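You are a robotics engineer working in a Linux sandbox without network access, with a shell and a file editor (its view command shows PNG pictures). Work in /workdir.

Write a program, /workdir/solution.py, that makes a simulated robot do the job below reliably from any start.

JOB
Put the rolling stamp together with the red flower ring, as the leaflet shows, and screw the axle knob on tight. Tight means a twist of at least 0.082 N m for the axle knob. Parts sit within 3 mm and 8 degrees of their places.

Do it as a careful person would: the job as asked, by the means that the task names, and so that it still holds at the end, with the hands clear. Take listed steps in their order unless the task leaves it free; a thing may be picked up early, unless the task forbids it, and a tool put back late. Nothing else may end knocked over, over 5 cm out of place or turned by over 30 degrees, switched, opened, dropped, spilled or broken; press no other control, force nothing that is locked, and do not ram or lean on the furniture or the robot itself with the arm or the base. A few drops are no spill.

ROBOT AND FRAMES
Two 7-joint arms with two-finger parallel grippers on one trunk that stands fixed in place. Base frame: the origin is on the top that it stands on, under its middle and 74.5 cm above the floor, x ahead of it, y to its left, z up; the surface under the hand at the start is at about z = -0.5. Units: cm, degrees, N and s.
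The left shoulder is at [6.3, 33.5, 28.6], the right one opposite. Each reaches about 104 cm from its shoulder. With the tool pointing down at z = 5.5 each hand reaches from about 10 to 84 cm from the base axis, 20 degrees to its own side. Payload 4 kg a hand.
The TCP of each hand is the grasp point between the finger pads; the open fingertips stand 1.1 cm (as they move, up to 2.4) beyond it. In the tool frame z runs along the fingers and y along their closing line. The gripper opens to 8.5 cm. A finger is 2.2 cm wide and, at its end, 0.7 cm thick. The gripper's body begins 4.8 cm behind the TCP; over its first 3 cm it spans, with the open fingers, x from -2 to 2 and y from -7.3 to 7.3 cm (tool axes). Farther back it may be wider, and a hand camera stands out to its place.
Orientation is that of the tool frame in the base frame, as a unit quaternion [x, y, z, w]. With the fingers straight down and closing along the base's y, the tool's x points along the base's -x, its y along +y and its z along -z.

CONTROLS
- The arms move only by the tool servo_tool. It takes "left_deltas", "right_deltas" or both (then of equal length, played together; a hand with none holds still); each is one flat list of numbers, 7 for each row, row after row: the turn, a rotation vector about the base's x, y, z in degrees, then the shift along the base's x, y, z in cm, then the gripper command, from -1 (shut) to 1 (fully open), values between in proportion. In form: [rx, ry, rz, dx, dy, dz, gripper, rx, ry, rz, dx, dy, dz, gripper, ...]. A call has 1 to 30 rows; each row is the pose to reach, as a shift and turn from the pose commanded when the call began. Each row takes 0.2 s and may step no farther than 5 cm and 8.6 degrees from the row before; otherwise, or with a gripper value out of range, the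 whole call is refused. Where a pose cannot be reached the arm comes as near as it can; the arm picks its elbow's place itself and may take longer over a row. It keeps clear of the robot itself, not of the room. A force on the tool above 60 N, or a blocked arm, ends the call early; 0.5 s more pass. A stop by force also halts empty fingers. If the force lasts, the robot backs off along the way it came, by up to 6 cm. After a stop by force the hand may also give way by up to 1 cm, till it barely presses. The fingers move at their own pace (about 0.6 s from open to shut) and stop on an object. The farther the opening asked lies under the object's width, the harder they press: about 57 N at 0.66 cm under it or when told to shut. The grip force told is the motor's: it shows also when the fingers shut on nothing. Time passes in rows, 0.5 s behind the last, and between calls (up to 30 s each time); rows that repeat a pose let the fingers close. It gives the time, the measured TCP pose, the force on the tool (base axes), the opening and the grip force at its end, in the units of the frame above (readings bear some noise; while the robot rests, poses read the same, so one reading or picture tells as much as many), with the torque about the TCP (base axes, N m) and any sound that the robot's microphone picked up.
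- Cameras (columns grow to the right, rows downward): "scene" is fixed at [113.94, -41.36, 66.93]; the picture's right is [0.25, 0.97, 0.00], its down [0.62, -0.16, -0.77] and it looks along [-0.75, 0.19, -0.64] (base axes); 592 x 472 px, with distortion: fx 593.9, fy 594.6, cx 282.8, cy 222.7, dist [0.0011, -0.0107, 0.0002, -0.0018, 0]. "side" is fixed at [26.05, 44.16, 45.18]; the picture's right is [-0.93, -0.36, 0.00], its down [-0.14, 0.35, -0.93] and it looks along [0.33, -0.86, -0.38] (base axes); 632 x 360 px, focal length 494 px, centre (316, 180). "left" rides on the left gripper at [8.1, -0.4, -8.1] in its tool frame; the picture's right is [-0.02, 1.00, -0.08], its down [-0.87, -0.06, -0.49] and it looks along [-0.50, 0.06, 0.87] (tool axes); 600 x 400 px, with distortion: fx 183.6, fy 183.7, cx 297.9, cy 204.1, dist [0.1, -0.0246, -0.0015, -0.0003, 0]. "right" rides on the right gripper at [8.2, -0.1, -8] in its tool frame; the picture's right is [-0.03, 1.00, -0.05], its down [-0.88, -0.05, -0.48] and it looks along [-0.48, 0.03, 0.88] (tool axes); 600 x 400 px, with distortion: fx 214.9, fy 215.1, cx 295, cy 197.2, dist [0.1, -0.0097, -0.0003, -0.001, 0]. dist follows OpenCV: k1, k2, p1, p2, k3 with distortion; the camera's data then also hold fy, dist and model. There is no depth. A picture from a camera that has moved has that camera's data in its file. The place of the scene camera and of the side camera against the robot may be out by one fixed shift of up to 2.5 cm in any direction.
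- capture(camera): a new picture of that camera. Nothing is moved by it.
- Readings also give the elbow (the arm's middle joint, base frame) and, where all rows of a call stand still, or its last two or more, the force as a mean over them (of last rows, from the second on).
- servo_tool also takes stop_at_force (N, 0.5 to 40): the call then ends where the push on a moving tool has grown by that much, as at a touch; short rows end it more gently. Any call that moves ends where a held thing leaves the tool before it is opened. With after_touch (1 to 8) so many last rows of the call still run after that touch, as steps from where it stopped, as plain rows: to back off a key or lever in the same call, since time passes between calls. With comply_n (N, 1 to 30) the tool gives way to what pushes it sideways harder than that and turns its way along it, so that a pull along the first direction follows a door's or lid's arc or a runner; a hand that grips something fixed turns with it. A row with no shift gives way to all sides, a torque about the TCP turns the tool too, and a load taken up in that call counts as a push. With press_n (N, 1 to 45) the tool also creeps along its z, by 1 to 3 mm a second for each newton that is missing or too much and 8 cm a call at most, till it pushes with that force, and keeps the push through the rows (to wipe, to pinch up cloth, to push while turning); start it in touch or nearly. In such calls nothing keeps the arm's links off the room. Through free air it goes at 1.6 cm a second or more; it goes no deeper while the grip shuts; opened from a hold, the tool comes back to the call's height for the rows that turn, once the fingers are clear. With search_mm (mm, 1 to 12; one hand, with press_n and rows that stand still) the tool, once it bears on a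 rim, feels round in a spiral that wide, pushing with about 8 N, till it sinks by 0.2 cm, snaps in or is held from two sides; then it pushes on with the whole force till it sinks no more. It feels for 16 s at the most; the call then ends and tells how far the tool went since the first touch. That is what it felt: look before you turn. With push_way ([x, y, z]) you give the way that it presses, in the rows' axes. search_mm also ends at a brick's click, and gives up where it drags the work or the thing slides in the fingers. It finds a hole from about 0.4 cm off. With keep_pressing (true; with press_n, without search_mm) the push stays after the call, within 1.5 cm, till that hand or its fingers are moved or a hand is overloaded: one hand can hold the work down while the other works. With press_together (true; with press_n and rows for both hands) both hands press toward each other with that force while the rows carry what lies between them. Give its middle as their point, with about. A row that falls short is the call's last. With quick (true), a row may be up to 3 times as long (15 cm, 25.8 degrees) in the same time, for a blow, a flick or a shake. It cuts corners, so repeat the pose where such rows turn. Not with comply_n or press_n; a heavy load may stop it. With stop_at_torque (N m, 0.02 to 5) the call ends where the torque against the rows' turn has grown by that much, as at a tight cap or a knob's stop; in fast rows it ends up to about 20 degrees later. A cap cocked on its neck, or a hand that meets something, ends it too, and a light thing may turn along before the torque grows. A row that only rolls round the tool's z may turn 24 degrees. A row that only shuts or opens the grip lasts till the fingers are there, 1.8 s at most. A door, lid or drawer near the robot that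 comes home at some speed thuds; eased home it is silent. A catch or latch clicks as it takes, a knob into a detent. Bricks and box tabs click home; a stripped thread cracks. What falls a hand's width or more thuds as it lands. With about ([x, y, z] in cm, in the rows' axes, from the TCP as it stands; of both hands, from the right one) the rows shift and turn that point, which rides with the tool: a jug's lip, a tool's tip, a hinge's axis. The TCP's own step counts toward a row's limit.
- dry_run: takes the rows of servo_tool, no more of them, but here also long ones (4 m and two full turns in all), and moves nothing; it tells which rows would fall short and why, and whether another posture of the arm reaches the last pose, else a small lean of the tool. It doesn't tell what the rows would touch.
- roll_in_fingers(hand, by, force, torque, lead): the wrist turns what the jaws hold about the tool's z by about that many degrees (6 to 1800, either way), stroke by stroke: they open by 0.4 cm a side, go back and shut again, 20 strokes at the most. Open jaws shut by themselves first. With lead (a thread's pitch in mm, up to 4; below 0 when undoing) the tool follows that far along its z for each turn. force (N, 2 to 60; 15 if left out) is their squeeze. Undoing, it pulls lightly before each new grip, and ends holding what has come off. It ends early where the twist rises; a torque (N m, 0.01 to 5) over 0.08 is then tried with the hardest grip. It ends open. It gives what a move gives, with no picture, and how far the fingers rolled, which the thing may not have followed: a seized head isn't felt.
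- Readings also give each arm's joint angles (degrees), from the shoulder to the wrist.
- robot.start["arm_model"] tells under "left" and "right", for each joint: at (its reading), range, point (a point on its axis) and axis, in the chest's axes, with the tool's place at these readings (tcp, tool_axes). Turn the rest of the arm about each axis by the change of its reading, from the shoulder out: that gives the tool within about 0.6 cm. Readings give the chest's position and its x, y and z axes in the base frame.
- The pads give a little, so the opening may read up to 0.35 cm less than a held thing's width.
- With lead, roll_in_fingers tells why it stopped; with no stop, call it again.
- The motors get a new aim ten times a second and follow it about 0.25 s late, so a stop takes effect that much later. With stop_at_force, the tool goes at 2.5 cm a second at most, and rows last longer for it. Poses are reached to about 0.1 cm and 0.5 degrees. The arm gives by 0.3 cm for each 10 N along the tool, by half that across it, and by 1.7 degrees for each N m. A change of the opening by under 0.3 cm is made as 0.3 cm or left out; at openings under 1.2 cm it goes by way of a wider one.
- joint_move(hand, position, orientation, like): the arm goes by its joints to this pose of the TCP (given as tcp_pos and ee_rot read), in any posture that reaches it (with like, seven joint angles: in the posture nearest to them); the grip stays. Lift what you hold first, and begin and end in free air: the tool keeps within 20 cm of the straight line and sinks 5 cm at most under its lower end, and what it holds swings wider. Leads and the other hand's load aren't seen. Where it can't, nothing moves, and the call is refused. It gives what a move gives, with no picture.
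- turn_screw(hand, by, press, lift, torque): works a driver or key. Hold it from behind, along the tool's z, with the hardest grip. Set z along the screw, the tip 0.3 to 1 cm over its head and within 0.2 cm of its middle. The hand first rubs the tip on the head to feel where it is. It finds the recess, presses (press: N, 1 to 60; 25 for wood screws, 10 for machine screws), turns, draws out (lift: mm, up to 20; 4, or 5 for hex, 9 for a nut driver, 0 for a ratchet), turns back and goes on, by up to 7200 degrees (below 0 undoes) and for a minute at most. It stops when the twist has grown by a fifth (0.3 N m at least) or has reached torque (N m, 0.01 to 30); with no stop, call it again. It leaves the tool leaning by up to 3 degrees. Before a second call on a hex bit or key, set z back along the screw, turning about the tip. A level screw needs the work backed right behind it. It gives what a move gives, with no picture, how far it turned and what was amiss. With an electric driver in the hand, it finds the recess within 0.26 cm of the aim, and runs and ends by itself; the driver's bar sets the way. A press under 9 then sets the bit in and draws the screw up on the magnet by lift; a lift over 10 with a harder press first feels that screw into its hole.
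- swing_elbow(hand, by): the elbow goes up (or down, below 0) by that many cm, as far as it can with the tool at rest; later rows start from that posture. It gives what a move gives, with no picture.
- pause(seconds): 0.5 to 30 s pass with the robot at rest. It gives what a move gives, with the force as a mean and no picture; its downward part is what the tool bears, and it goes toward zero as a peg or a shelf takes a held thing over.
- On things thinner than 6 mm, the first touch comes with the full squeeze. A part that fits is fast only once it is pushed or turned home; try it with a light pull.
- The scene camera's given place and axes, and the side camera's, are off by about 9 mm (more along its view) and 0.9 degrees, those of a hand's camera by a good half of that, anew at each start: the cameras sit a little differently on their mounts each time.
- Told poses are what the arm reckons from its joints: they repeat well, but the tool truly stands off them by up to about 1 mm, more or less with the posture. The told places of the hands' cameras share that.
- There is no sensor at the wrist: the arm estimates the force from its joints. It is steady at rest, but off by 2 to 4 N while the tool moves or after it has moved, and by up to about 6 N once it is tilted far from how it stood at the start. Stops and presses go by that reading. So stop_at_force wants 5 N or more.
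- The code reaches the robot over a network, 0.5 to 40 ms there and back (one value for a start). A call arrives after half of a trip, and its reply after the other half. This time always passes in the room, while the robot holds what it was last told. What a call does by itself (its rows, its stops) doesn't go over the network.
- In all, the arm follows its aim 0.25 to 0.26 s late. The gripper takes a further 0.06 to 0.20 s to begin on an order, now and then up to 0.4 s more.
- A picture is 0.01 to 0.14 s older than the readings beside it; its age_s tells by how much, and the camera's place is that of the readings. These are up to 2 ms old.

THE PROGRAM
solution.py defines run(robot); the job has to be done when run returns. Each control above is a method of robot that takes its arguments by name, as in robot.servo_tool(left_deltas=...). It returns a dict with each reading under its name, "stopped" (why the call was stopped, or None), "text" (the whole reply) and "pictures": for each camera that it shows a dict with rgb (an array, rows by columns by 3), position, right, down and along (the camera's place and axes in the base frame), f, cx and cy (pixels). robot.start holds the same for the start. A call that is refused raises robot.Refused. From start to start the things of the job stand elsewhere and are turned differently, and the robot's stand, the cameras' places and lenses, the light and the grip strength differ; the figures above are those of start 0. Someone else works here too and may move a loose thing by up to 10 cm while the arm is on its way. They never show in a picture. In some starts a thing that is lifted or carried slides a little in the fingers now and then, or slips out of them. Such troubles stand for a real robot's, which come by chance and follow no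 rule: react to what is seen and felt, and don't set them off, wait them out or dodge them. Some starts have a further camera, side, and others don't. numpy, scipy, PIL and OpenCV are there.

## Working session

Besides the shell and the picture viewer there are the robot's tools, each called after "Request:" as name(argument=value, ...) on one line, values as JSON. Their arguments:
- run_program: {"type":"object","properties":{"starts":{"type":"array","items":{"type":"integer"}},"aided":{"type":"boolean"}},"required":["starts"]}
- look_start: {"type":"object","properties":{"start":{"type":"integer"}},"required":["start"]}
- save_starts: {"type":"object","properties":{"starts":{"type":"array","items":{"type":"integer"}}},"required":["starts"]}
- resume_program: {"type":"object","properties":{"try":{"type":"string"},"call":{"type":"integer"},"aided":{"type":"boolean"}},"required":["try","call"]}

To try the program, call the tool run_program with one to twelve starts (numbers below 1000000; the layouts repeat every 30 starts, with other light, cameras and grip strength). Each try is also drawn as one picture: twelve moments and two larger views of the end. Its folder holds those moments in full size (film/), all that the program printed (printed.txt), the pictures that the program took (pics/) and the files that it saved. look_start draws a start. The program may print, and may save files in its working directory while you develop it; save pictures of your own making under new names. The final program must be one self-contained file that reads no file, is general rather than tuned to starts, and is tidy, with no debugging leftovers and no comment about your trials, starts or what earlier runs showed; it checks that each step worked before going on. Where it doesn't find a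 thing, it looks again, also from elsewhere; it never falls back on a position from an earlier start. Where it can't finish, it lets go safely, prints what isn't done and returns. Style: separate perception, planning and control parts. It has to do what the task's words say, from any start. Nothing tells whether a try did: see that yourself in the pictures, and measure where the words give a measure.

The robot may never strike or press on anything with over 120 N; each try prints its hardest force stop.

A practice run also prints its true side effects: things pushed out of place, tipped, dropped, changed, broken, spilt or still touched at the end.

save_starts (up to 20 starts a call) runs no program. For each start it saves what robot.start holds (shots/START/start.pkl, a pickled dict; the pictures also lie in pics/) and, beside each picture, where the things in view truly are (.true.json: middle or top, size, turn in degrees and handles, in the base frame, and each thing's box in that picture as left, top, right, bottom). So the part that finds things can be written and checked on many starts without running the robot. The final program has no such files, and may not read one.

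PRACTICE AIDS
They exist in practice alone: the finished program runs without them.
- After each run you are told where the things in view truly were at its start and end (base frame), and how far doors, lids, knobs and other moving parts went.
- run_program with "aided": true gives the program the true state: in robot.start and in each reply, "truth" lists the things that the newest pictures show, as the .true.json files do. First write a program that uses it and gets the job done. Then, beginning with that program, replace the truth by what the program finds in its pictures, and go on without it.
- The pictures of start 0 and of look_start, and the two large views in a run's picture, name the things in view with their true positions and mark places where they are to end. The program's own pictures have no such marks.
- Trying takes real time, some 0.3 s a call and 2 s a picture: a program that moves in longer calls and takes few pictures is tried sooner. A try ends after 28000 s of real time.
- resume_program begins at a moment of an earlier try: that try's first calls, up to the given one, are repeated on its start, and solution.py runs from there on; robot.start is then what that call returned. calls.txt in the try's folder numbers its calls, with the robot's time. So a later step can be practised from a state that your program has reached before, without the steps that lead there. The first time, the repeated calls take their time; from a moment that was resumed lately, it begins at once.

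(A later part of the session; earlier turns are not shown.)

View /workdir/v/a.png

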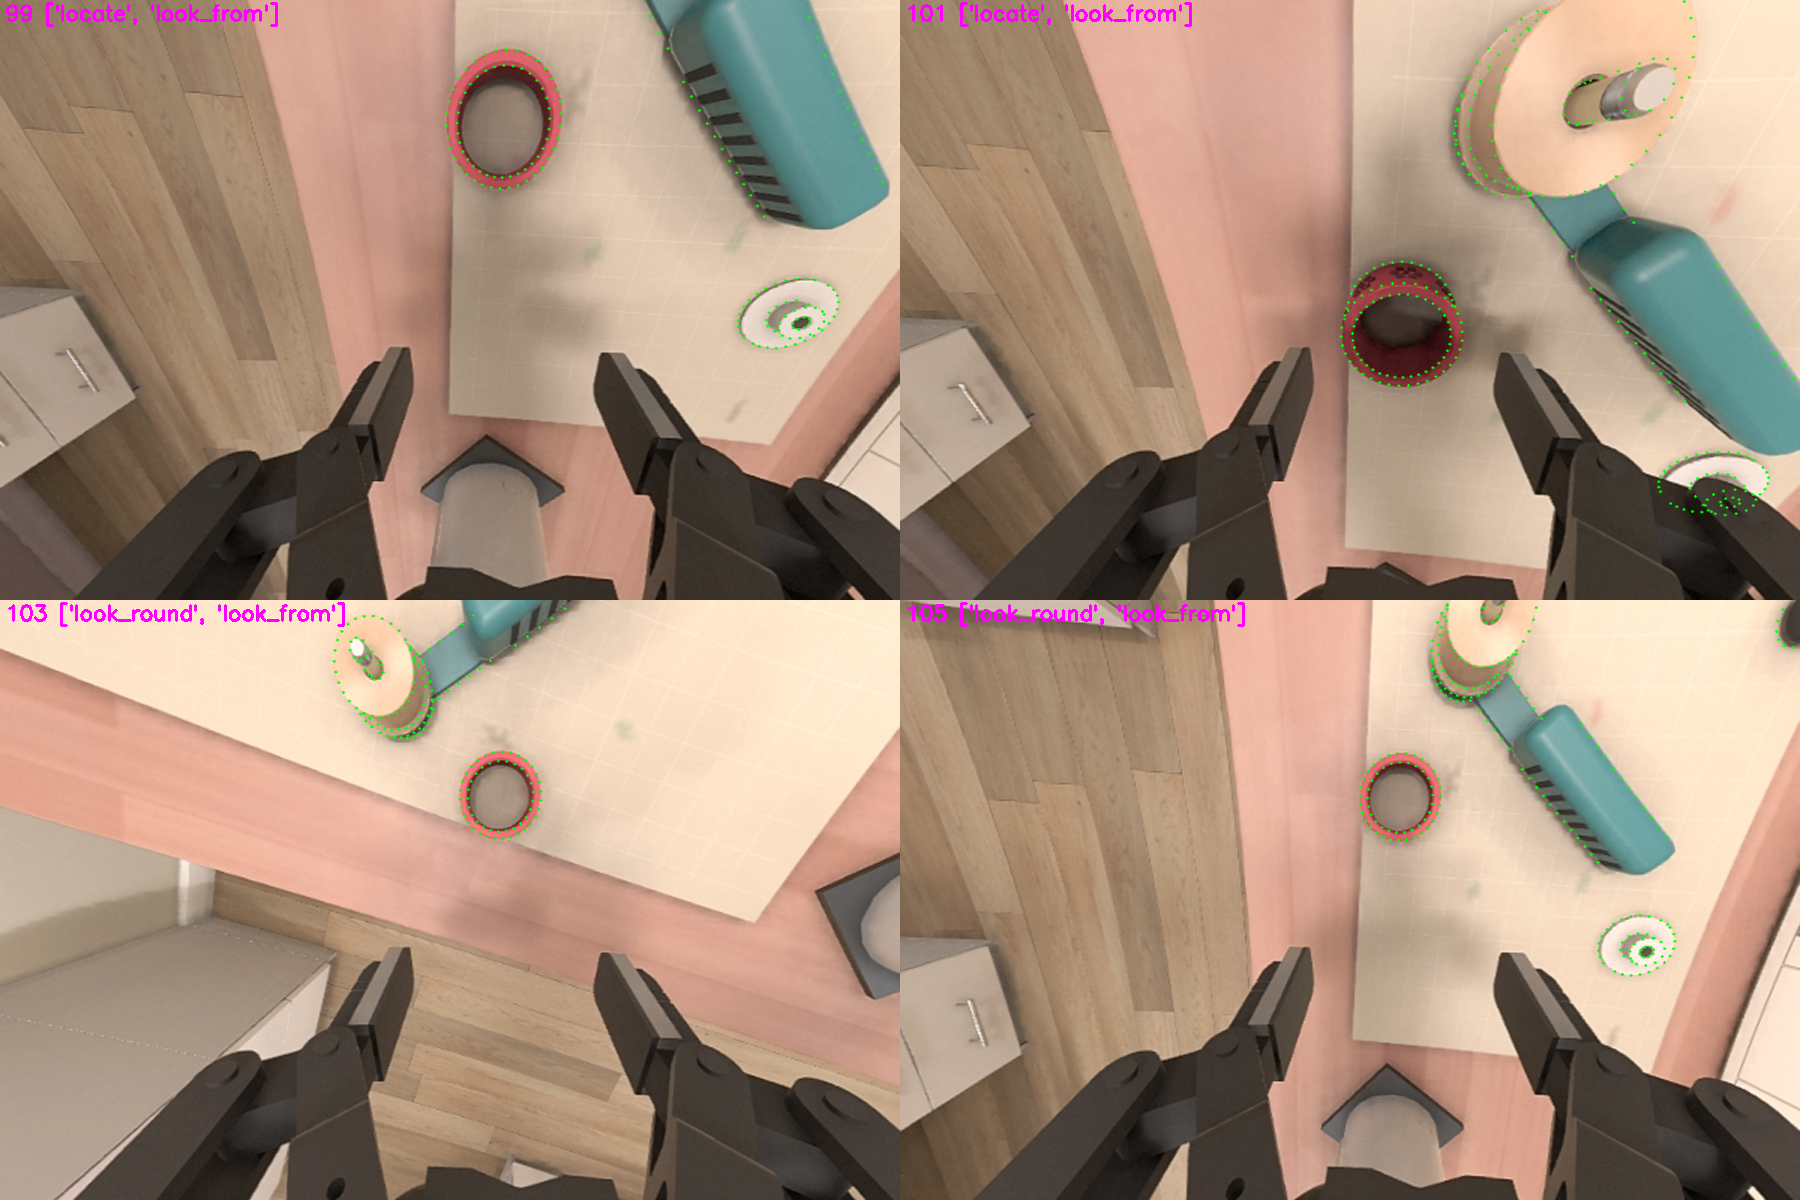

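```bash
cd /workdir && ls && wc -l src/*.py && cat src/a_head.py src/b_things.py src/c_vision.py
```

```text
__pycache__
build.py
dbg.py
dev_collect.py
dev_log.py
dev_ring.py
devlib.py
e.py
ed.py
lay.py
meas.pkl
meas.py
mont.py
o0.txt
o1.txt
pics
rep.sh
runs
shots
show.py
sol.py
solution.py
src
start0
t1.py
t10.py
t11.py
t12.py
t13.py
t2.py
t3.py
t4.py
t5.py
t6.py
t7.py
t8.py
t9.py
truths.pkl
v
   93 src/a_head.py
   91 src/b_things.py
  311 src/c_vision.py
  241 src/d_search.py
  353 src/e_planning.py
  101 src/g_control.py
  426 src/h_job.py
 1616 total
"""Put the rolling stamp together with the red flower ring and screw its axle knob tight.

Units are cm, degrees, N and N m, in the robot's base frame unless said otherwise.
The parts of this file: things (what is known of them), perception, planning, control, the job.
"""
import contextlib
import copy
import itertools
from dataclasses import dataclass, field, replace

import cv2
import numpy as np
from scipy.ndimage import map_coordinates
from scipy.optimize import least_squares
from scipy.spatial.transform import Rotation

UP = np.array([0.0, 0.0, 1.0])


class Trouble(Exception):
    """A step did not work out."""


def vec(*values):
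    return np.array(values, float)


def norm(v):
    return np.linalg.norm(v, axis=-1)


def way(angle):
    """The level unit vector at this angle from the x axis."""
    return vec(np.cos(np.radians(angle)), np.sin(np.radians(angle)), 0)


def bearing(v):
    return np.degrees(np.arctan2(v[1], v[0]))


def wrap(angle):
    return (angle + 180) % 360 - 180


def circle(radius, count=48):
    angles = np.linspace(0, 2 * np.pi, count, endpoint=False)
    return radius * np.stack([np.cos(angles), np.sin(angles), 0 * angles], -1)


def turn(rotation_vector):
    return cv2.Rodrigues(np.radians(np.asarray(rotation_vector, float)))[0]


def turn_vector(matrix):
    return Rotation.from_matrix(matrix).as_rotvec(degrees=True)


def angle_between(a, b):
    return np.degrees(np.arccos(np.clip(a @ b / norm(a) / norm(b), -1, 1)))


@dataclass(frozen=True)
class Frame:
    """The place of a rigid thing: its origin, and its axes as columns."""
    at: np.ndarray
    axes: np.ndarray = field(default_factory=lambda: np.eye(3))

    @staticmethod
    def level(at, yaw=0.0):
        return Frame(np.array(at, float), turn(yaw * UP))

    @property
    def yaw(self):
        return bearing(self.axes[:, 0])

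    @property
    def tilt(self):
        return angle_between(self.axes[:, 2], UP)

    def out(self, points):
        return np.asarray(points) @ self.axes.T + self.at

    def into(self, points):
        return (np.asarray(points) - self.at) @ self.axes

    def shifted(self, by):
        return Frame(self.at + by, self.axes)

    def inverse(self):
        return Frame(-self.at @ self.axes, self.axes.T)

    def __matmul__(self, other):
        return Frame(self.out(other.at), self.axes @ other.axes)


# ======================================================================================
# Things
# ======================================================================================

@dataclass(frozen=True)
class Shape:
    """A body in its own frame (z up from the middle of its foot).

    tubes: (outer radius, bore radius, bottom, top), round about z.
    bars: (x from, x to, half width, bottom, top, corner radius), along x.
    sheets: (half length, half width) of a flat top at z = 0.
    """
    tubes: tuple = ()
    bars: tuple = ()
    sheets: tuple = ()

    @property
    def radius(self):
        return max(tube[0] for tube in self.tubes)

    @property
    def height(self):
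        return max((tube[3] for tube in self.tubes), default=0.0)

    def raised(self, by):
        return Shape(tuple((r, bore, z0 + by, z1 + by) for r, bore, z0, z1 in self.tubes))

    def __add__(self, other):
        return Shape(self.tubes + other.tubes, self.bars + other.bars)

    def rim_points(self):
        """Points round the outside of its tubes and bars."""
        return np.vstack([circle(r, 12) + z * UP for r, _, *heights in self.tubes for z in heights]
                         + [list(itertools.product(np.linspace(x0, x1, 7), (-half, half), (z0, z1)))
                            for x0, x1, half, z0, z1, _ in self.bars])


@dataclass(frozen=True)
class Part:
    name: str
    shape: Shape
    tint: tuple             # of its top: log red and log blue over green, log brightness, their spread
    seat: float = 0.0       # height of its foot above the handle's when it is in place
    width: float = 0.0      # where the fingers take it
    tips: float = 0.0       # height of the fingertips above its foot
    squeeze: float = 0.0    # how far under its width the jaws are set; the soft ring needs much more
    along: float = 0.0      # how far from its axis, along x, it is taken


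AXLE_RADIUS, AXLE_TOP, THREAD_PITCH = 0.4, 6.65, 0.125
AXLE_FACE = Shape(((0.32, 0, AXLE_TOP - 0.05, AXLE_TOP),))
HANDLE = Part('handle', Shape(((2.2, 0, 0, 0.5), (AXLE_RADIUS, 0, 0.5, AXLE_TOP)),
                              ((1.9, 6.5, 1.1, 0, 0.5, 0.0), (6.5, 17.5, 1.4, 0, 3.2, 0.6))),
              (-0.47, -0.04, 4.8, 1.1), width=2.8, tips=0.7, squeeze=0.6, along=9.5)
SPACER = Part('spacer', Shape(((1.06, 0.46, 0, 1.0),)), (0.16, -0.58, 5.0, 1.4), 0.5, 2.12, 0.27, 0.45)
DRUM = Part('drum', Shape(((2.43, 0, 0, 0.4), (2.1, 0.43, 0.4, 3.1))), (0.14, -0.29, 5.2, 0.9), 1.5, 4.2, 1.4, 0.45)
RING = Part('flower ring', Shape(((2.65, 2.15, 0, 2.6),)), (0.53, -0.15, 4.8, 1.1), 1.9, 5.3, 0.6, 1.85)
DISC = Part('side disc', Shape(((2.44, 0, 0, 0.3), (1.1, 0.43, 0.3, 1.2))), (0.02, -0.06, 5.45, 0.9), 4.6, 2.2, 0.5, 0.45)
KNOB = Part('axle knob', Shape(((1.4, 0.4, 0, 1.3),)), (0.0, -0.03, 4.5, 0.9), 5.85, 2.8, 0.3, 0.45)
SPARE_RING = Part('dot ring', RING.shape, (0.0, -0.03, 5.0, 0.9))
ASSEMBLY_ORDER = (SPACER, DRUM, RING, DISC, KNOB)
LOOSE_THINGS = (HANDLE, SPARE_RING, *ASSEMBLY_ORDER)
TINT_SPREAD = vec(0.22, 0.33, 0.58)

BOARD_HALF, BOARD_THICKNESS = vec(27.5, 13.0), 0.7
BOARD = Shape(sheets=(tuple(BOARD_HALF),))
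LEAFLET_HALF_WIDTH, LEAFLET_LENGTH, LEAFLET_LEAN, LEAFLET_DEPTH = 21.0, 30.0, 28.0, 19.3
LEAFLET_PRINT = (   # dark spots on its face: cm to the right of its middle, and up from its foot
    (-19.3, 25.8), (-9.4, 25.8), (0.6, 25.8), (10.6, 25.8), (-19.3, 12.6), (-9.4, 12.6), (-1.7, 12.7),
    (18.4, 26.0), (-15, 19.2), (-13, 19.6), (-11.5, 19.9), (-5, 20.8), (5, 20.3), (14, 21), (16, 21),
    (-16.5, 2.0), (-13.5, 2.0), (-5.1, 7.7), (1.8, 6.8), (5, 7.3), (7, 7.6), (8.7, 7.9), (11.7, 6.6),
    (15, 6.6), (17, 6.6), (18.8, 6.6))


def posts(shape, place):
    """A thing as upright posts (x, y, radius, top)."""
    if place.tilt > 30:
        return [(*place.out(shape.height / 2 * UP)[:2], shape.radius + 0.6, place.at[2] + shape.radius + 0.5)]
    result = [(*place.at[:2], r, place.at[2] + top + r * np.sin(np.radians(place.tilt)))
              for r, _, _, top in shape.tubes]
    for x0, x1, half, _, top, _ in shape.bars:
        result += [(*place.out((x, 0, 0))[:2], half, place.at[2] + top)
                   for x in np.linspace(x0 + 1, x1 - 1, int(x1 - x0))]
    return result


def fingertip_reach(opening):
    """How far the fingertips stand beyond the TCP; they swing on links of 5.7 cm."""
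    return np.sqrt(5.7 ** 2 - ((opening - 1.3) / 2) ** 2) - 3.27


# ======================================================================================
# Perception: pictures, outlines and fits
# ======================================================================================

def nearest(image, pixels):
    index = np.rint(pixels).astype(int)
    return image[np.clip(index[..., 1], 0, image.shape[0] - 1), np.clip(index[..., 0], 0, image.shape[1] - 1)]


def blur(image, pixels):
    return cv2.GaussianBlur(image, (0, 0), pixels)


class Mount:
    """How a camera truly sits against its told place: a turn and a shift in its own axes."""

    def __init__(self):
        self.error = np.zeros(6)


class View:
    """A picture with its camera, and a map of the direction and distinctness of its edges."""

    def __init__(self, picture, mount=None, tool=None, opening=None):
        u, _, v = np.linalg.svd(np.array([picture['right'], picture['down'], picture['along']]).T)
        self.told = Frame(np.array(picture['position'], float), u @ v)
        self.focal = vec(picture['f'], picture.get('fy', picture['f']))
        self.centre = vec(picture['cx'], picture['cy'])
        self.distortion = picture.get('dist', np.zeros(5))
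        self.mount = mount or Mount()
        self.tool = tool
        self.doubt = 2.5 if tool is None else 0.9   # how far off, in cm, it may place a thing
        self.rgb = blur(np.asarray(picture['rgb'], np.float32), 0.7)
        self.tones = np.log(self.rgb + 25)
        self.edges = self._edge_map()
        self.clear = np.ones(self.rgb.shape[:2], np.uint8)
        self.clear[:3] = self.clear[-3:] = self.clear[:, :3] = self.clear[:, -3:] = 0
        if tool is not None:
            self._mask_fingers(opening)

    @property
    def camera(self):
        return self.told @ Frame(self.mount.error[3:], turn(self.mount.error[:3]))

    def project(self, points):
        """Pixels of these points; far outside the picture for those the lens does not cover."""
        local = self.camera.into(points)
        depth = np.maximum(local[..., 2], 1e-3)
        x, y = local[..., 0] / depth, local[..., 1] / depth
        k1, k2, p1, p2, k3 = self.distortion
        r2 = np.minimum(x * x + y * y, 3.5)
        gain = 1 + r2 * (k1 + r2 * (k2 + r2 * k3))
        bent = np.stack([x * gain + 2 * p1 * x * y + p2 * (r2 + 2 * x * x),
                         y * gain + 2 * p2 * x * y + p1 * (r2 + 2 * y * y)], -1)
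        return np.clip(bent * self.focal + self.centre, -5000, 5000)

    def normals(self, points, tangents):
        """Pixels of these edge points, and the unit normals of the edges there."""
        pixels = self.project(points)
        along = self.project(points + 0.02 * tangents) - pixels
        along /= norm(along)[..., None] + 1e-9
        return pixels, along[..., ::-1] * (1, -1)

    def scale(self, point):
        """Pixels for each cm at this point."""
        return self.focal[0] / max(self.camera.into(point)[2], 1.0)

    def sees(self, pixels):
        return nearest(self.clear, pixels) > 0

    def hide(self, points):
        """Leave out of all searches what lies within these points."""
        cv2.fillConvexPoly(self.clear, cv2.convexHull(np.rint(self.project(points)).astype(np.int32)), 0)

    def colours(self, pixels):
        return np.stack([map_coordinates(self.rgb[..., channel], [pixels[..., 1], pixels[..., 0]],
                                         order=1, mode='nearest') for channel in range(3)], -1)

    def edge_support(self, pixels, normals):
        """1 on a distinct edge with this normal, -1 on one across it, 0 where there is none."""
        edges = nearest(self.edges, pixels)
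        nx, ny = normals[..., 0], normals[..., 1]
        return edges[..., 0] * (nx * nx - ny * ny) + edges[..., 1] * 2 * nx * ny

    def _edge_map(self):
        gx, gy = cv2.Scharr(self.tones, -1, 1, 0) / 32, cv2.Scharr(self.tones, -1, 0, 1) / 32
        xx, yy, xy = (gx * gx).sum(2), (gy * gy).sum(2), (gx * gy).sum(2)
        energy = xx + yy
        floor = max(4 * np.median(energy), 0.012 ** 2)
        divisor = np.maximum(energy, 0.6 * cv2.dilate(energy, np.ones((3, 3)))) + floor
        return np.dstack([xx - yy, 2 * xy]) / divisor[..., None]

    def _mask_fingers(self, opening):
        tip, inner = fingertip_reach(opening), opening / 2
        pad = ((-1.2, 1.2), (inner - 0.05, inner + 0.85), (tip - 3.8, tip + 0.1))
        link = ((-1.5, 1.5), (inner - 0.4, inner + 3.3), (tip - 6.5, tip - 3.4))
        knuckle = ((-2.0, 2.0), (0.0, 7.5), (-8.0, -6.0))
        for box, side in itertools.product((pad, link, knuckle), (1, -1)):
            corners = np.array(list(itertools.product(*(np.linspace(*span, 4) for span in box))))
            self.hide(self.tool.out(corners * (1, side, 1)))


def inside(shape, points):
    """Which of these points, given in the shape's frame, lie in its material."""
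    x, y, z = np.moveaxis(points, -1, 0)
    radial = np.hypot(x, y)
    result = np.zeros(z.shape, bool)
    for radius, bore, z0, z1 in shape.tubes:
        result |= (radial < radius - 0.02) & (radial > bore + 0.02) & (z > z0) & (z < z1 - 0.02)
    for x0, x1, half, z0, z1, corner in shape.bars:
        beyond = np.stack([abs(x - (x0 + x1) / 2) - (x1 - x0) / 2, abs(y) - half,
                           abs(z - (z0 + z1) / 2) - (z1 - z0) / 2], -1) + corner + 0.05
        result |= norm(np.maximum(beyond, 0)) <= corner
    return result


def segments(*ends, step=1.0):
    """Points and tangents along straight lines, each given by its two ends."""
    lines = [np.linspace(a, b, int(norm(vec(*b) - a) / step) + 1) for a, b in ends]
    tangents = [np.broadcast_to((line[-1] - line[0]) / norm(line[-1] - line[0]), line.shape) for line in lines]
    return np.concatenate(lines), np.concatenate(tangents)


def rectangle(half, step):
    corners = [(*(vec(*half) * signs), 0) for signs in ((1, 1), (-1, 1), (-1, -1), (1, -1))]
    return segments(*zip(corners, corners[1:] + corners[:1]), step=step)


def tube_edges(tube, eye, scale):
    """The edges of a tube that face the eye, each as (points, tangents, outward directions)."""
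    radius, bore, z0, z1 = tube
    off_axis = norm(eye[:2])
    wall_pixels = scale * (z1 - z0) * off_axis / norm(eye - z1 * UP)
    facing, averted = (z1, z0) if eye[2] > (z0 + z1) / 2 else (z0, z1)
    for r, z, kind in ((radius, facing, 'rim'), (radius, averted, 'foot'), (bore, facing, 'bore')):
        angles = np.linspace(0, 2 * np.pi, int(min(max(2.5 * r * scale, 16), 72)), endpoint=False)
        outward = np.stack([np.cos(angles), np.sin(angles), 0 * angles], -1)
        wall_seen = outward @ eye > radius
        keep = {'rim': ~wall_seen | (wall_pixels > 4), 'foot': wall_seen,
                'bore': np.full(len(angles), bore > 0)}[kind]
        yield r * outward[keep] + z * UP, np.cross(UP, outward[keep]), outward[keep], kind == 'bore'
    if off_axis > radius and wall_pixels > 4:
        heights = np.linspace(z0, z1, int(min(wall_pixels / 2.5, 20)) + 2)[1:-1, None]
        for side in (1, -1):
            outward = way(bearing(eye) + side * np.degrees(np.arccos(radius / off_axis)))
            ones = np.ones_like(heights)
            yield radius * outward + heights * UP, ones * UP, ones * outward, False


def bar_edges(bar, eye):
    """The two long edges of a bar as the eye sees them."""
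    x0, x1, half, z0, z1, corner = bar
    angles = np.radians(np.arange(5, 360, 10))
    outward = np.stack([0 * angles, np.cos(angles), np.sin(angles)], -1)
    section = (np.sign(outward) * (0, half - corner, (z1 - z0) / 2 - corner) + corner * outward
               + (z0 + z1) / 2 * UP)
    sight = np.arctan2(section[:, 1] - eye[1], eye[2] - section[:, 2])
    steps = np.arange(x0 + corner + 0.4, x1 - corner, 0.4)[:, None]
    ones = np.ones_like(steps)
    for k in (sight.argmin(), sight.argmax()):
        sideways = vec(0, np.sign(section[k, 1]), 0)
        yield section[k] + steps * (1, 0, 0), ones * (1, 0, 0), ones * sideways, False


def sheet_edges(half, eye):
    """The edges of a flat top whose side faces are hidden from the eye."""
    points, tangents = rectangle(half, 1.0)
    outward = np.cross(tangents, UP)
    keep = ((eye - points) * outward).sum(1) < 0
    yield points[keep], tangents[keep], outward[keep], False


@dataclass
class Outline:
    """Points on the edges of a shape that a view shows, in the shape's frame."""
    points: np.ndarray
    tangents: np.ndarray
    outward: np.ndarray
    group: np.ndarray       # edges of one group grow or shrink together

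    @staticmethod
    def of(shape, place, view):
        eye = place.into(view.camera.at)
        scale = view.scale(place.out(shape.height / 2 * UP))
        solids = ([tube_edges(tube, eye, scale) for tube in shape.tubes]
                  + [bar_edges(bar, eye) for bar in shape.bars]
                  + [sheet_edges(half, eye) for half in shape.sheets])
        edges = [(points, tangents, outward, np.full(len(points), 2 * k + is_bore))
                 for k, solid in enumerate(solids) for points, tangents, outward, is_bore in solid]
        whole = Outline(*(np.concatenate(column) for column in zip(*edges)))
        rays = (eye - whole.points) / norm(eye - whole.points)[:, None]
        marched = whole.points[:, None] + np.arange(0.08, 9, 0.12)[:, None] * rays[:, None]
        return whole.only(~inside(shape, marched).any(1))

    def only(self, keep):
        return Outline(self.points[keep], self.tangents[keep], self.outward[keep], self.group[keep])

    def seen(self, place, view):
        return view.normals(place.out(self.points), self.tangents @ place.axes.T)


def support(shape, place, view):
    """How well the picture's edges bear out the shape at this place, from about 0 to 1."""
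    pixels, normals = Outline.of(shape, place, view).seen(place, view)
    seen = view.sees(pixels)
    return (view.edge_support(pixels, normals) * seen).sum() / max(seen.sum(), len(seen) / 2, 1)


def best_shift(view, pixels, normals, reach):
    """The shift in the picture, up to reach pixels, that lays an outline best on its edges."""
    steps = np.arange(-int(reach), int(reach) + 1)
    shifts = np.stack(np.meshgrid(steps, steps), -1)
    moved = pixels + shifts[:, :, None]
    score = (view.edge_support(moved, normals) * view.sees(moved)).mean(-1)
    score = blur(score, 0.7) - 0.05 * (norm(shifts) / max(reach, 1)) ** 2
    return shifts.reshape(-1, 2)[score.argmax()]


def find_edges(view, pixels, normals, reach):
    """The nearby edge along each normal: its pixel, and its weight (0 where there is none)."""
    steps = np.arange(-reach - 0.75, reach + 0.76, 0.25)
    profile = view.colours(pixels[:, None] + steps[:, None] * normals[:, None])
    slope, steps = norm(profile[:, 6:] - profile[:, :-6]) / 1.5, steps[3:-3]
    peaks = (slope[:, 1:-1] >= slope[:, :-2]) & (slope[:, 1:-1] > slope[:, 2:])
    best = (peaks * slope[:, 1:-1] * np.exp(-(steps[1:-1] / reach) ** 2)).argmax(1) + 1
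    before, top, after = (slope[np.arange(len(best)), best + k] for k in (-1, 0, 1))
    offset = steps[best] + 0.125 * np.clip((after - before) / (2 * top - before - after + 1e-6), -1, 1)
    found = pixels + offset[:, None] * normals
    aligned = np.clip(view.edge_support(found, normals) * 1.5, 0, 1)
    return found, peaks.any(1) * view.sees(found) * aligned * top / np.hypot(top, 5.0)


def match(shape, place, view, search, least=0.7):
    """The shift in pixels that lays a shape's outline on the picture's edges, and its support there.

    The support is None where the picture shows less than the least share of the outline.
    """
    pixels, normals = Outline.of(shape, place, view).seen(place, view)
    if view.sees(pixels).mean() < least:
        return np.zeros(2), None
    shift = best_shift(view, pixels, normals, min(search * view.scale(place.at), 35))
    found, weight = find_edges(view, pixels + shift, normals, 2.0)
    gaps = ((found - pixels - shift) * normals).sum(1)
    shift = shift + np.linalg.lstsq(weight[:, None] * normals, weight * gaps, rcond=1e-3)[0]
    return shift, view.edge_support(pixels + shift, normals)[view.sees(pixels + shift)].mean()


def calibrate(mount, places, views, search):
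    """Correct a camera's mount till its views agree on where the parts stand; returns their places."""
    marks = []
    for (k, (part, place)), view in itertools.product(enumerate(places.items()), views):
        shift, borne_out = match(part.shape, place, view, search)
        if (borne_out or 0) > 0.45:
            middle = place.out((4, 0, 1.5) if part is HANDLE else part.shape.height * 0.75 * UP)
            marks.append((k, view, middle, view.project(middle) + shift))

    def misfit(state):
        mount.error, moves = state[:6], state[6:].reshape(-1, 3)
        errors = np.ravel([view.project(middle + moves[k]) - pixel for k, view, middle, pixel in marks]) / 0.5
        return np.r_[errors, state[:6] / 0.6, moves.ravel()]

    state = np.r_[mount.error, np.zeros(3 * len(places))]
    for loss in ('soft_l1', 'cauchy'):
        state = least_squares(misfit, state, loss=loss, f_scale=1.5, max_nfev=25).x
    mount.error = state[:6]
    return {part: place.shifted(move) for (part, place), move in zip(places.items(), state[6:].reshape(-1, 3))}


def fit(shape, place, views, slack, search=1.2):
    """Move a shape till its outlines lie on the edges of all views.

    slack: the spread of the first guess along and about the axes of the base (3 shifts, 3 turns).
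    search: how far off, in cm, an outline is sought in each picture.
    Returns the place, and the support for it in the worst of the views.
    """
    groups = 2 * len(shape.tubes + shape.bars + shape.sheets)
    spread = np.r_[slack, [0.04] * groups]
    state = np.zeros(len(spread))

    def apply(state):
        values = state * spread
        return Frame(place.at + values[:3], turn(values[3:6]) @ place.axes), values[6:]

    def model(outline, moved, growth):
        return moved.out(outline.points + growth[outline.group, None] * outline.outward)

    def misfit(state):
        moved, growth = apply(state)
        errors = np.concatenate([
            ((view.project(model(outline, moved, growth)) - found) * normals).sum(1) * weight
            for view, outline, found, normals, weight in matches]) / noise
        return np.r_[np.sign(errors) * np.sqrt(np.log1p(errors ** 2)), state]

    for shift_reach, edge_reach, noise in ((search, 0, 3.0), (0.2, 2.5, 1.0), (0, 2.0, 0.6), (0, 1.5, 0.5)):
        moved, growth = apply(state)
        matches = []
        for view in views:
            outline = Outline.of(shape, moved, view)
            found, normals = view.normals(model(outline, moved, growth), outline.tangents @ moved.axes.T)
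            weight = view.sees(found)
            if shift_reach:
                reach = min(shift_reach * view.scale(moved.at), 35)
                found = found + best_shift(view, found, normals, reach)
            if edge_reach:
                found, weight = find_edges(view, found, normals, edge_reach)
            matches.append((view, outline, found, normals, weight))
        state = least_squares(misfit, state, method='lm', max_nfev=8 * len(state)).x
    moved, _ = apply(state)
    return moved, min(support(shape, moved, view) for view in views)
```

```bash
cd /workdir && cat src/d_search.py
```

```text
# ======================================================================================
# Perception: finding things on the table
# ======================================================================================

class Plan:
    """A level grid on which pictures are laid out to search them for a figure."""

    def __init__(self, frame, half, cell):
        self.cell = cell
        x, y = np.meshgrid(*(np.arange(-h, h + cell / 2, cell) for h in half))
        self.points = frame.out(np.stack([x, y, 0 * x], -1))

    def pixels(self, view, height=0.0):
        return view.project(self.points + height * UP).astype(np.float32)

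    def steps(self, view):
        """The direction of a view's colour steps along x and y, weak ones shortened."""
        pixels = self.pixels(view)
        seen = view.sees(pixels).astype(np.float32)
        tones = cv2.remap(view.tones, pixels, None, cv2.INTER_LINEAR)
        tones -= 0.6 * tones.mean(2, keepdims=True)
        gy, gx = np.gradient(blur(tones, 1.2), axis=(0, 1))
        gain = cv2.erode(seen, np.ones((5, 5))) / np.sqrt((gx * gx + gy * gy).sum(2) + 0.015 ** 2)
        return gx * gain[..., None], gy * gain[..., None], seen

    def edges(self, view, height):
        """A view's edge map as it lies on the plane at this height, and where the view sees it."""
        pixels = self.pixels(view, height)
        c, s = np.moveaxis(cv2.remap(view.edges, pixels, None, cv2.INTER_LINEAR), -1, 0)
        angle = np.arctan2(s, c) / 2
        normal = np.stack([np.cos(angle), np.sin(angle)], -1)
        gy, gx = ((change * normal).sum(-1) for change in np.gradient(pixels, axis=(0, 1)))
        seen = view.sees(pixels).astype(np.float32)
        strength = seen * np.hypot(c, s) / (gx * gx + gy * gy + 1e-9)
        return strength * (gx * gx - gy * gy), strength * 2 * gx * gy, seen

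    def gather(self, layer, offsets, weights=1.0):
        """For each grid point, the weighted sum of the layer at these offsets from it."""
        cells = np.rint(offsets[:, 1::-1] / self.cell).astype(int)
        reach = abs(cells).max()
        kernel = np.zeros((2 * reach + 1,) * 2, np.float32)
        np.add.at(kernel, tuple((cells + reach).T), weights)
        return cv2.filter2D(layer, -1, kernel, borderType=cv2.BORDER_CONSTANT)

    def pool(self, views, sums, counts, least):
        """The mean of a score over several views, each allowed to be a little off."""
        windows = (np.ones((2 * int(view.doubt / self.cell) + 1,) * 2) for view in views)
        total = sum(0.8 * cv2.dilate(summed, window) + 0.2 * summed for summed, window in zip(sums, windows))
        return total / (sum(counts) + least)


def find_board(views):
    """The board's top (its x axis pointing back to the robot), and a score for it.

    The board is the rectangle with one and the same colour step all round it.
    """
    plan = Plan(Frame.level((50, 0, 0)), (65, 100), 0.5)
    layers = [plan.steps(view) for view in views]
    points, tangents = rectangle(BOARD_HALF, 0.5)
    weights = 1 + abs(tangents[:, 1])
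    best = -np.inf, None
    for yaw in np.arange(90, 270, 2.0):
        axes = turn(yaw * UP)
        offsets, (nx, ny, _) = points @ axes.T, (np.cross(UP, tangents) @ axes.T).T * weights
        sums = [norm(plan.gather(gx, offsets, nx) + plan.gather(gy, offsets, ny)) for gx, gy, _ in layers]
        score = plan.pool(views, sums, [plan.gather(seen, offsets, weights) for *_, seen in layers], sum(weights))
        if score.max() > best[0]:
            best = score.max(), Frame(plan.points.reshape(-1, 3)[score.argmax()], axes)
    return best[::-1]


def on_leaflet(x, up):
    """A point of the leaflet's face, in a frame in the middle of its front foot."""
    return x, up * np.sin(np.radians(LEAFLET_LEAN)), up * np.cos(np.radians(LEAFLET_LEAN))


def find_leaflet(board, views):
    """The leaflet, which stands at one of the board's long sides."""
    spots = np.array([on_leaflet(*spot) for spot in LEAFLET_PRINT])
    half = LEAFLET_HALF_WIDTH
    lines, tangents = segments(
        *[(on_leaflet(-half, up), on_leaflet(half, up)) for up in (0.3, 14.2, 27.3, LEAFLET_LENGTH)],
        *[(on_leaflet(x, 1), on_leaflet(x, 27)) for x in (-half, -10, 0, 10, half)], step=3.0)
    origins = np.array([(x, y, 0) for x in np.arange(-26, 26.1, 0.75) for y in np.arange(11, 33.1, 0.75)])
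    layers = []
    for view in views:
        brightness = view.tones[..., 0] + view.tones[..., 1]
        darkness = np.clip(blur(cv2.dilate(brightness, np.ones((19, 19))), 4) - blur(brightness, 3), 0, 1.2)
        soft = copy.copy(view)
        soft.edges = blur(view.edges, 2.0) - blur(view.edges, 10)
        layers.append((soft, darkness - blur(darkness, 15)))
    best = -np.inf, None
    for side, swing in itertools.product((0, 180), np.arange(-28, 28.1, 2)):
        feet = (board @ Frame.level(-BOARD_THICKNESS * UP, side)).out(origins)
        axes, score = turn((board.yaw + side + swing) * UP), 0
        for view, darkness in layers:
            pixels = view.project(feet[:, None] + spots @ axes.T)
            found = (nearest(darkness, pixels) * view.sees(pixels)).mean(1)
            pixels, normals = view.normals(feet[:, None] + lines @ axes.T, tangents @ axes.T)
            found += (view.edge_support(pixels, normals) * view.sees(pixels)).mean(1)
            score = score + found * ((view.camera.at - feet) @ np.cross(axes[:, 0], axes @ on_leaflet(0, 1)) > 0)
        score[origins[:, 1] - half / 2 * abs(np.sin(np.radians(swing))) < BOARD_HALF[1] - 2] = 0   # on the board
        if score.max() > best[0]:
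            best = score.max(), Frame(feet[score.argmax()], axes)
    return best[1]


def likeness(part, tones):
    """How like the part's colour these tones are, from 0 to 1."""
    red, green, blue = np.moveaxis(tones, -1, 0)
    tints = np.stack([red - green, blue - green, (red + green + blue) / 3], -1)
    return (1 / (1 + (norm((tints - part.tint[:3]) / TINT_SPREAD) / part.tint[3]) ** 4)).astype(np.float32)


def top_face(part):
    radius, bore, _, top = part.shape.tubes[0 if part is HANDLE else -1]
    return np.vstack([circle(r) for r in np.linspace(max(bore, AXLE_RADIUS), radius, 4)[1:3]]) + top * UP


def colour_match(part, place, view):
    return np.median(likeness(part, nearest(view.tones, view.project(place.out(top_face(part))))))


def part_map(plan, view, part):
    """For each grid point: how well the view shows the part standing there, and how much of it."""
    rims = [(r, top) for *radii, _, top in part.shape.tubes for r in radii if r > 0]
    length = 48 * sum(r for r, _ in rims)
    edges = seen = 0
    for radius, top in rims:
        straight_on, diagonal, clear = plan.edges(view, top)
        (x, y, _), offsets = circle(1.0).T, circle(radius)
        edges += (plan.gather(straight_on, offsets, x * x - y * y)
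                  + plan.gather(diagonal, offsets, 2 * x * y)) * radius / length
        seen += plan.gather(clear, offsets) * radius / length
    face = top_face(part)
    colour = cv2.remap(likeness(part, view.tones), plan.pixels(view, face[0, 2]), None, cv2.INTER_LINEAR)
    return np.maximum(edges, 0) * plan.gather(colour, face) / len(face), seen


def handle_yaw(foot, views):
    """The way from the axle to the grip."""
    along = np.array([(x, y, 0.5 if x < 6.5 else 3.0) for x in np.arange(3, 17, 0.5) for y in (-0.5, 0.5)])
    yaws = np.arange(0, 360, 2.0)
    points = np.array([Frame.level(foot, yaw).out(along) for yaw in yaws])
    pixels = [view.project(points) for view in views]
    score = sum((likeness(HANDLE, nearest(view.tones, p)) * view.sees(p)).sum(1) for view, p in zip(views, pixels))
    return yaws[sum(np.roll(score, k) for k in (-2, -1, 0, 1, 2)).argmax()]


def centred(shape, place, view):
    """The place, shifted a little on its level till the shape's outline fits the view."""
    return fit(shape, place, [view], (0.2, 0.2, 0.001, 0.001, 0.001, 0.001), search=0.15)[0]


class Scene:
    """What is known of the table and of the things on it."""

    def __init__(self, board, leaflet):
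        self.board, self.leaflet = board, leaflet
        self.places = {}        # of the handle and of the parts that lie about
        self.stacked = {}       # the parts on the axle, from the bottom up, with the heights of their feet

    def shape(self, part):
        """A part's shape; the handle's includes what has been put on it."""
        return sum((p.shape.raised(z) for p, z in self.stacked.items() if part is HANDLE), part.shape)

    def inset(self, points):
        """How far inside the board's edge these points lie."""
        return (BOARD_HALF - abs(self.board.into(points)[..., :2])).min(-1)

    def ground(self, points, margin=0.0):
        return self.board.at[2] - BOARD_THICKNESS * (self.inset(points) < -margin)

    def posts(self, *left_out):
        return [post for part, place in self.places.items() if part not in left_out
                for post in posts(self.shape(part), place)]

    def marks(self, part):
        """What to search for to find a part: for the handle, its topmost part or, if that is gone, the next."""
        stack = [replace(top, shape=top.shape.raised(z)) for top, z in self.stacked.items() if part is HANDLE]
        return [part, *stack][-2:]

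    def search(self, parts, plan, views):
        """The likeliest place of each part on the plan, with its score; no two things share a place."""
        scores = {}
        for part in parts:
            scores[part] = np.max([plan.pool(views, *zip(*(part_map(plan, view, mark) for view in views)), least=0.5)
                                   for mark in self.marks(part)], 0)
            scores[part][self.behind_leaflet(plan.points)] = 0
        found, taken = {}, self.posts(*parts)
        while scores:
            for part, (x, y, radius, _) in itertools.product(scores, taken):
                scores[part][norm(plan.points[..., :2] - (x, y)) < radius + part.shape.radius - 1.0] = 0
            part = max(scores, key=lambda part: scores[part].max())
            score = scores.pop(part)
            foot = plan.points.reshape(-1, 3)[score.argmax()]
            place = Frame.level(foot, handle_yaw(foot, views) if part is HANDLE else 0.0)
            found[part], taken = (place, score.max()), posts(part.shape, place)
        return found

    def behind_leaflet(self, points):
        x, y, _ = np.moveaxis(self.leaflet.into(points), -1, 0)
        return (y > 0.5) & (abs(x) < LEAFLET_HALF_WIDTH + y)

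    def settle(self, part, place, views, search=1.2):
        """A part's place as the views show it near there, or None if they don't bear it out."""
        shape = self.shape(part)
        shown = [view for view in views if match(shape, place, view, 0.0)[1] is not None]
        if not shown:
            return None
        lean = 0.01 if part is HANDLE or self.inset(place.at) > 2.0 else 10.0
        place, borne_out = fit(shape, place, shown, (1, 1, 0.3, lean, lean, 3 if part is HANDLE else 0.01), search)
        alike = part is HANDLE or max(colour_match(part, place, view) for view in shown) > 0.3
        return place if alike and borne_out > 0.45 else None

    def measure(self, part, views):
        """A part's exact place from close views, the first of them from over it; None if it is not there."""
        place = self.settle(part, self.places[part], views)
        if place is None or place.tilt > 5:
            return place
        ground = self.ground(place.out((part.along, 0, 0)), margin=0.6)
        level = place.at[2] if place.at[2] > ground + 0.35 else ground
        return centred(self.shape(part), Frame.level((*place.at[:2], level), place.yaw), views[0])

    def measure_axle(self, view):
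        """The handle's exact place from a view down its axle; None if it is not there."""
        place = self.settle(HANDLE, self.places[HANDLE], [view])
        if place is None:
            return None
        top = KNOB.shape.raised(self.stacked[KNOB]) if KNOB in self.stacked else AXLE_FACE
        return centred(top, Frame.level((*place.at[:2], self.board.at[2]), place.yaw), view)

    def track(self, view):
        """Notice which things have been moved, as far as this view shows them."""
        for part, place in self.places.items():
            _, borne_out = match(self.shape(part), place, view, 0.5)
            if borne_out is not None and borne_out < 0.3 and view.scale(place.at) > 6:
                guess, score = self.search([part], Plan(Frame.level(place.at), (12, 12), 0.15), [view])[part]
                self.places[part] = score > 0.2 and self.settle(part, guess, [view]) or place
```

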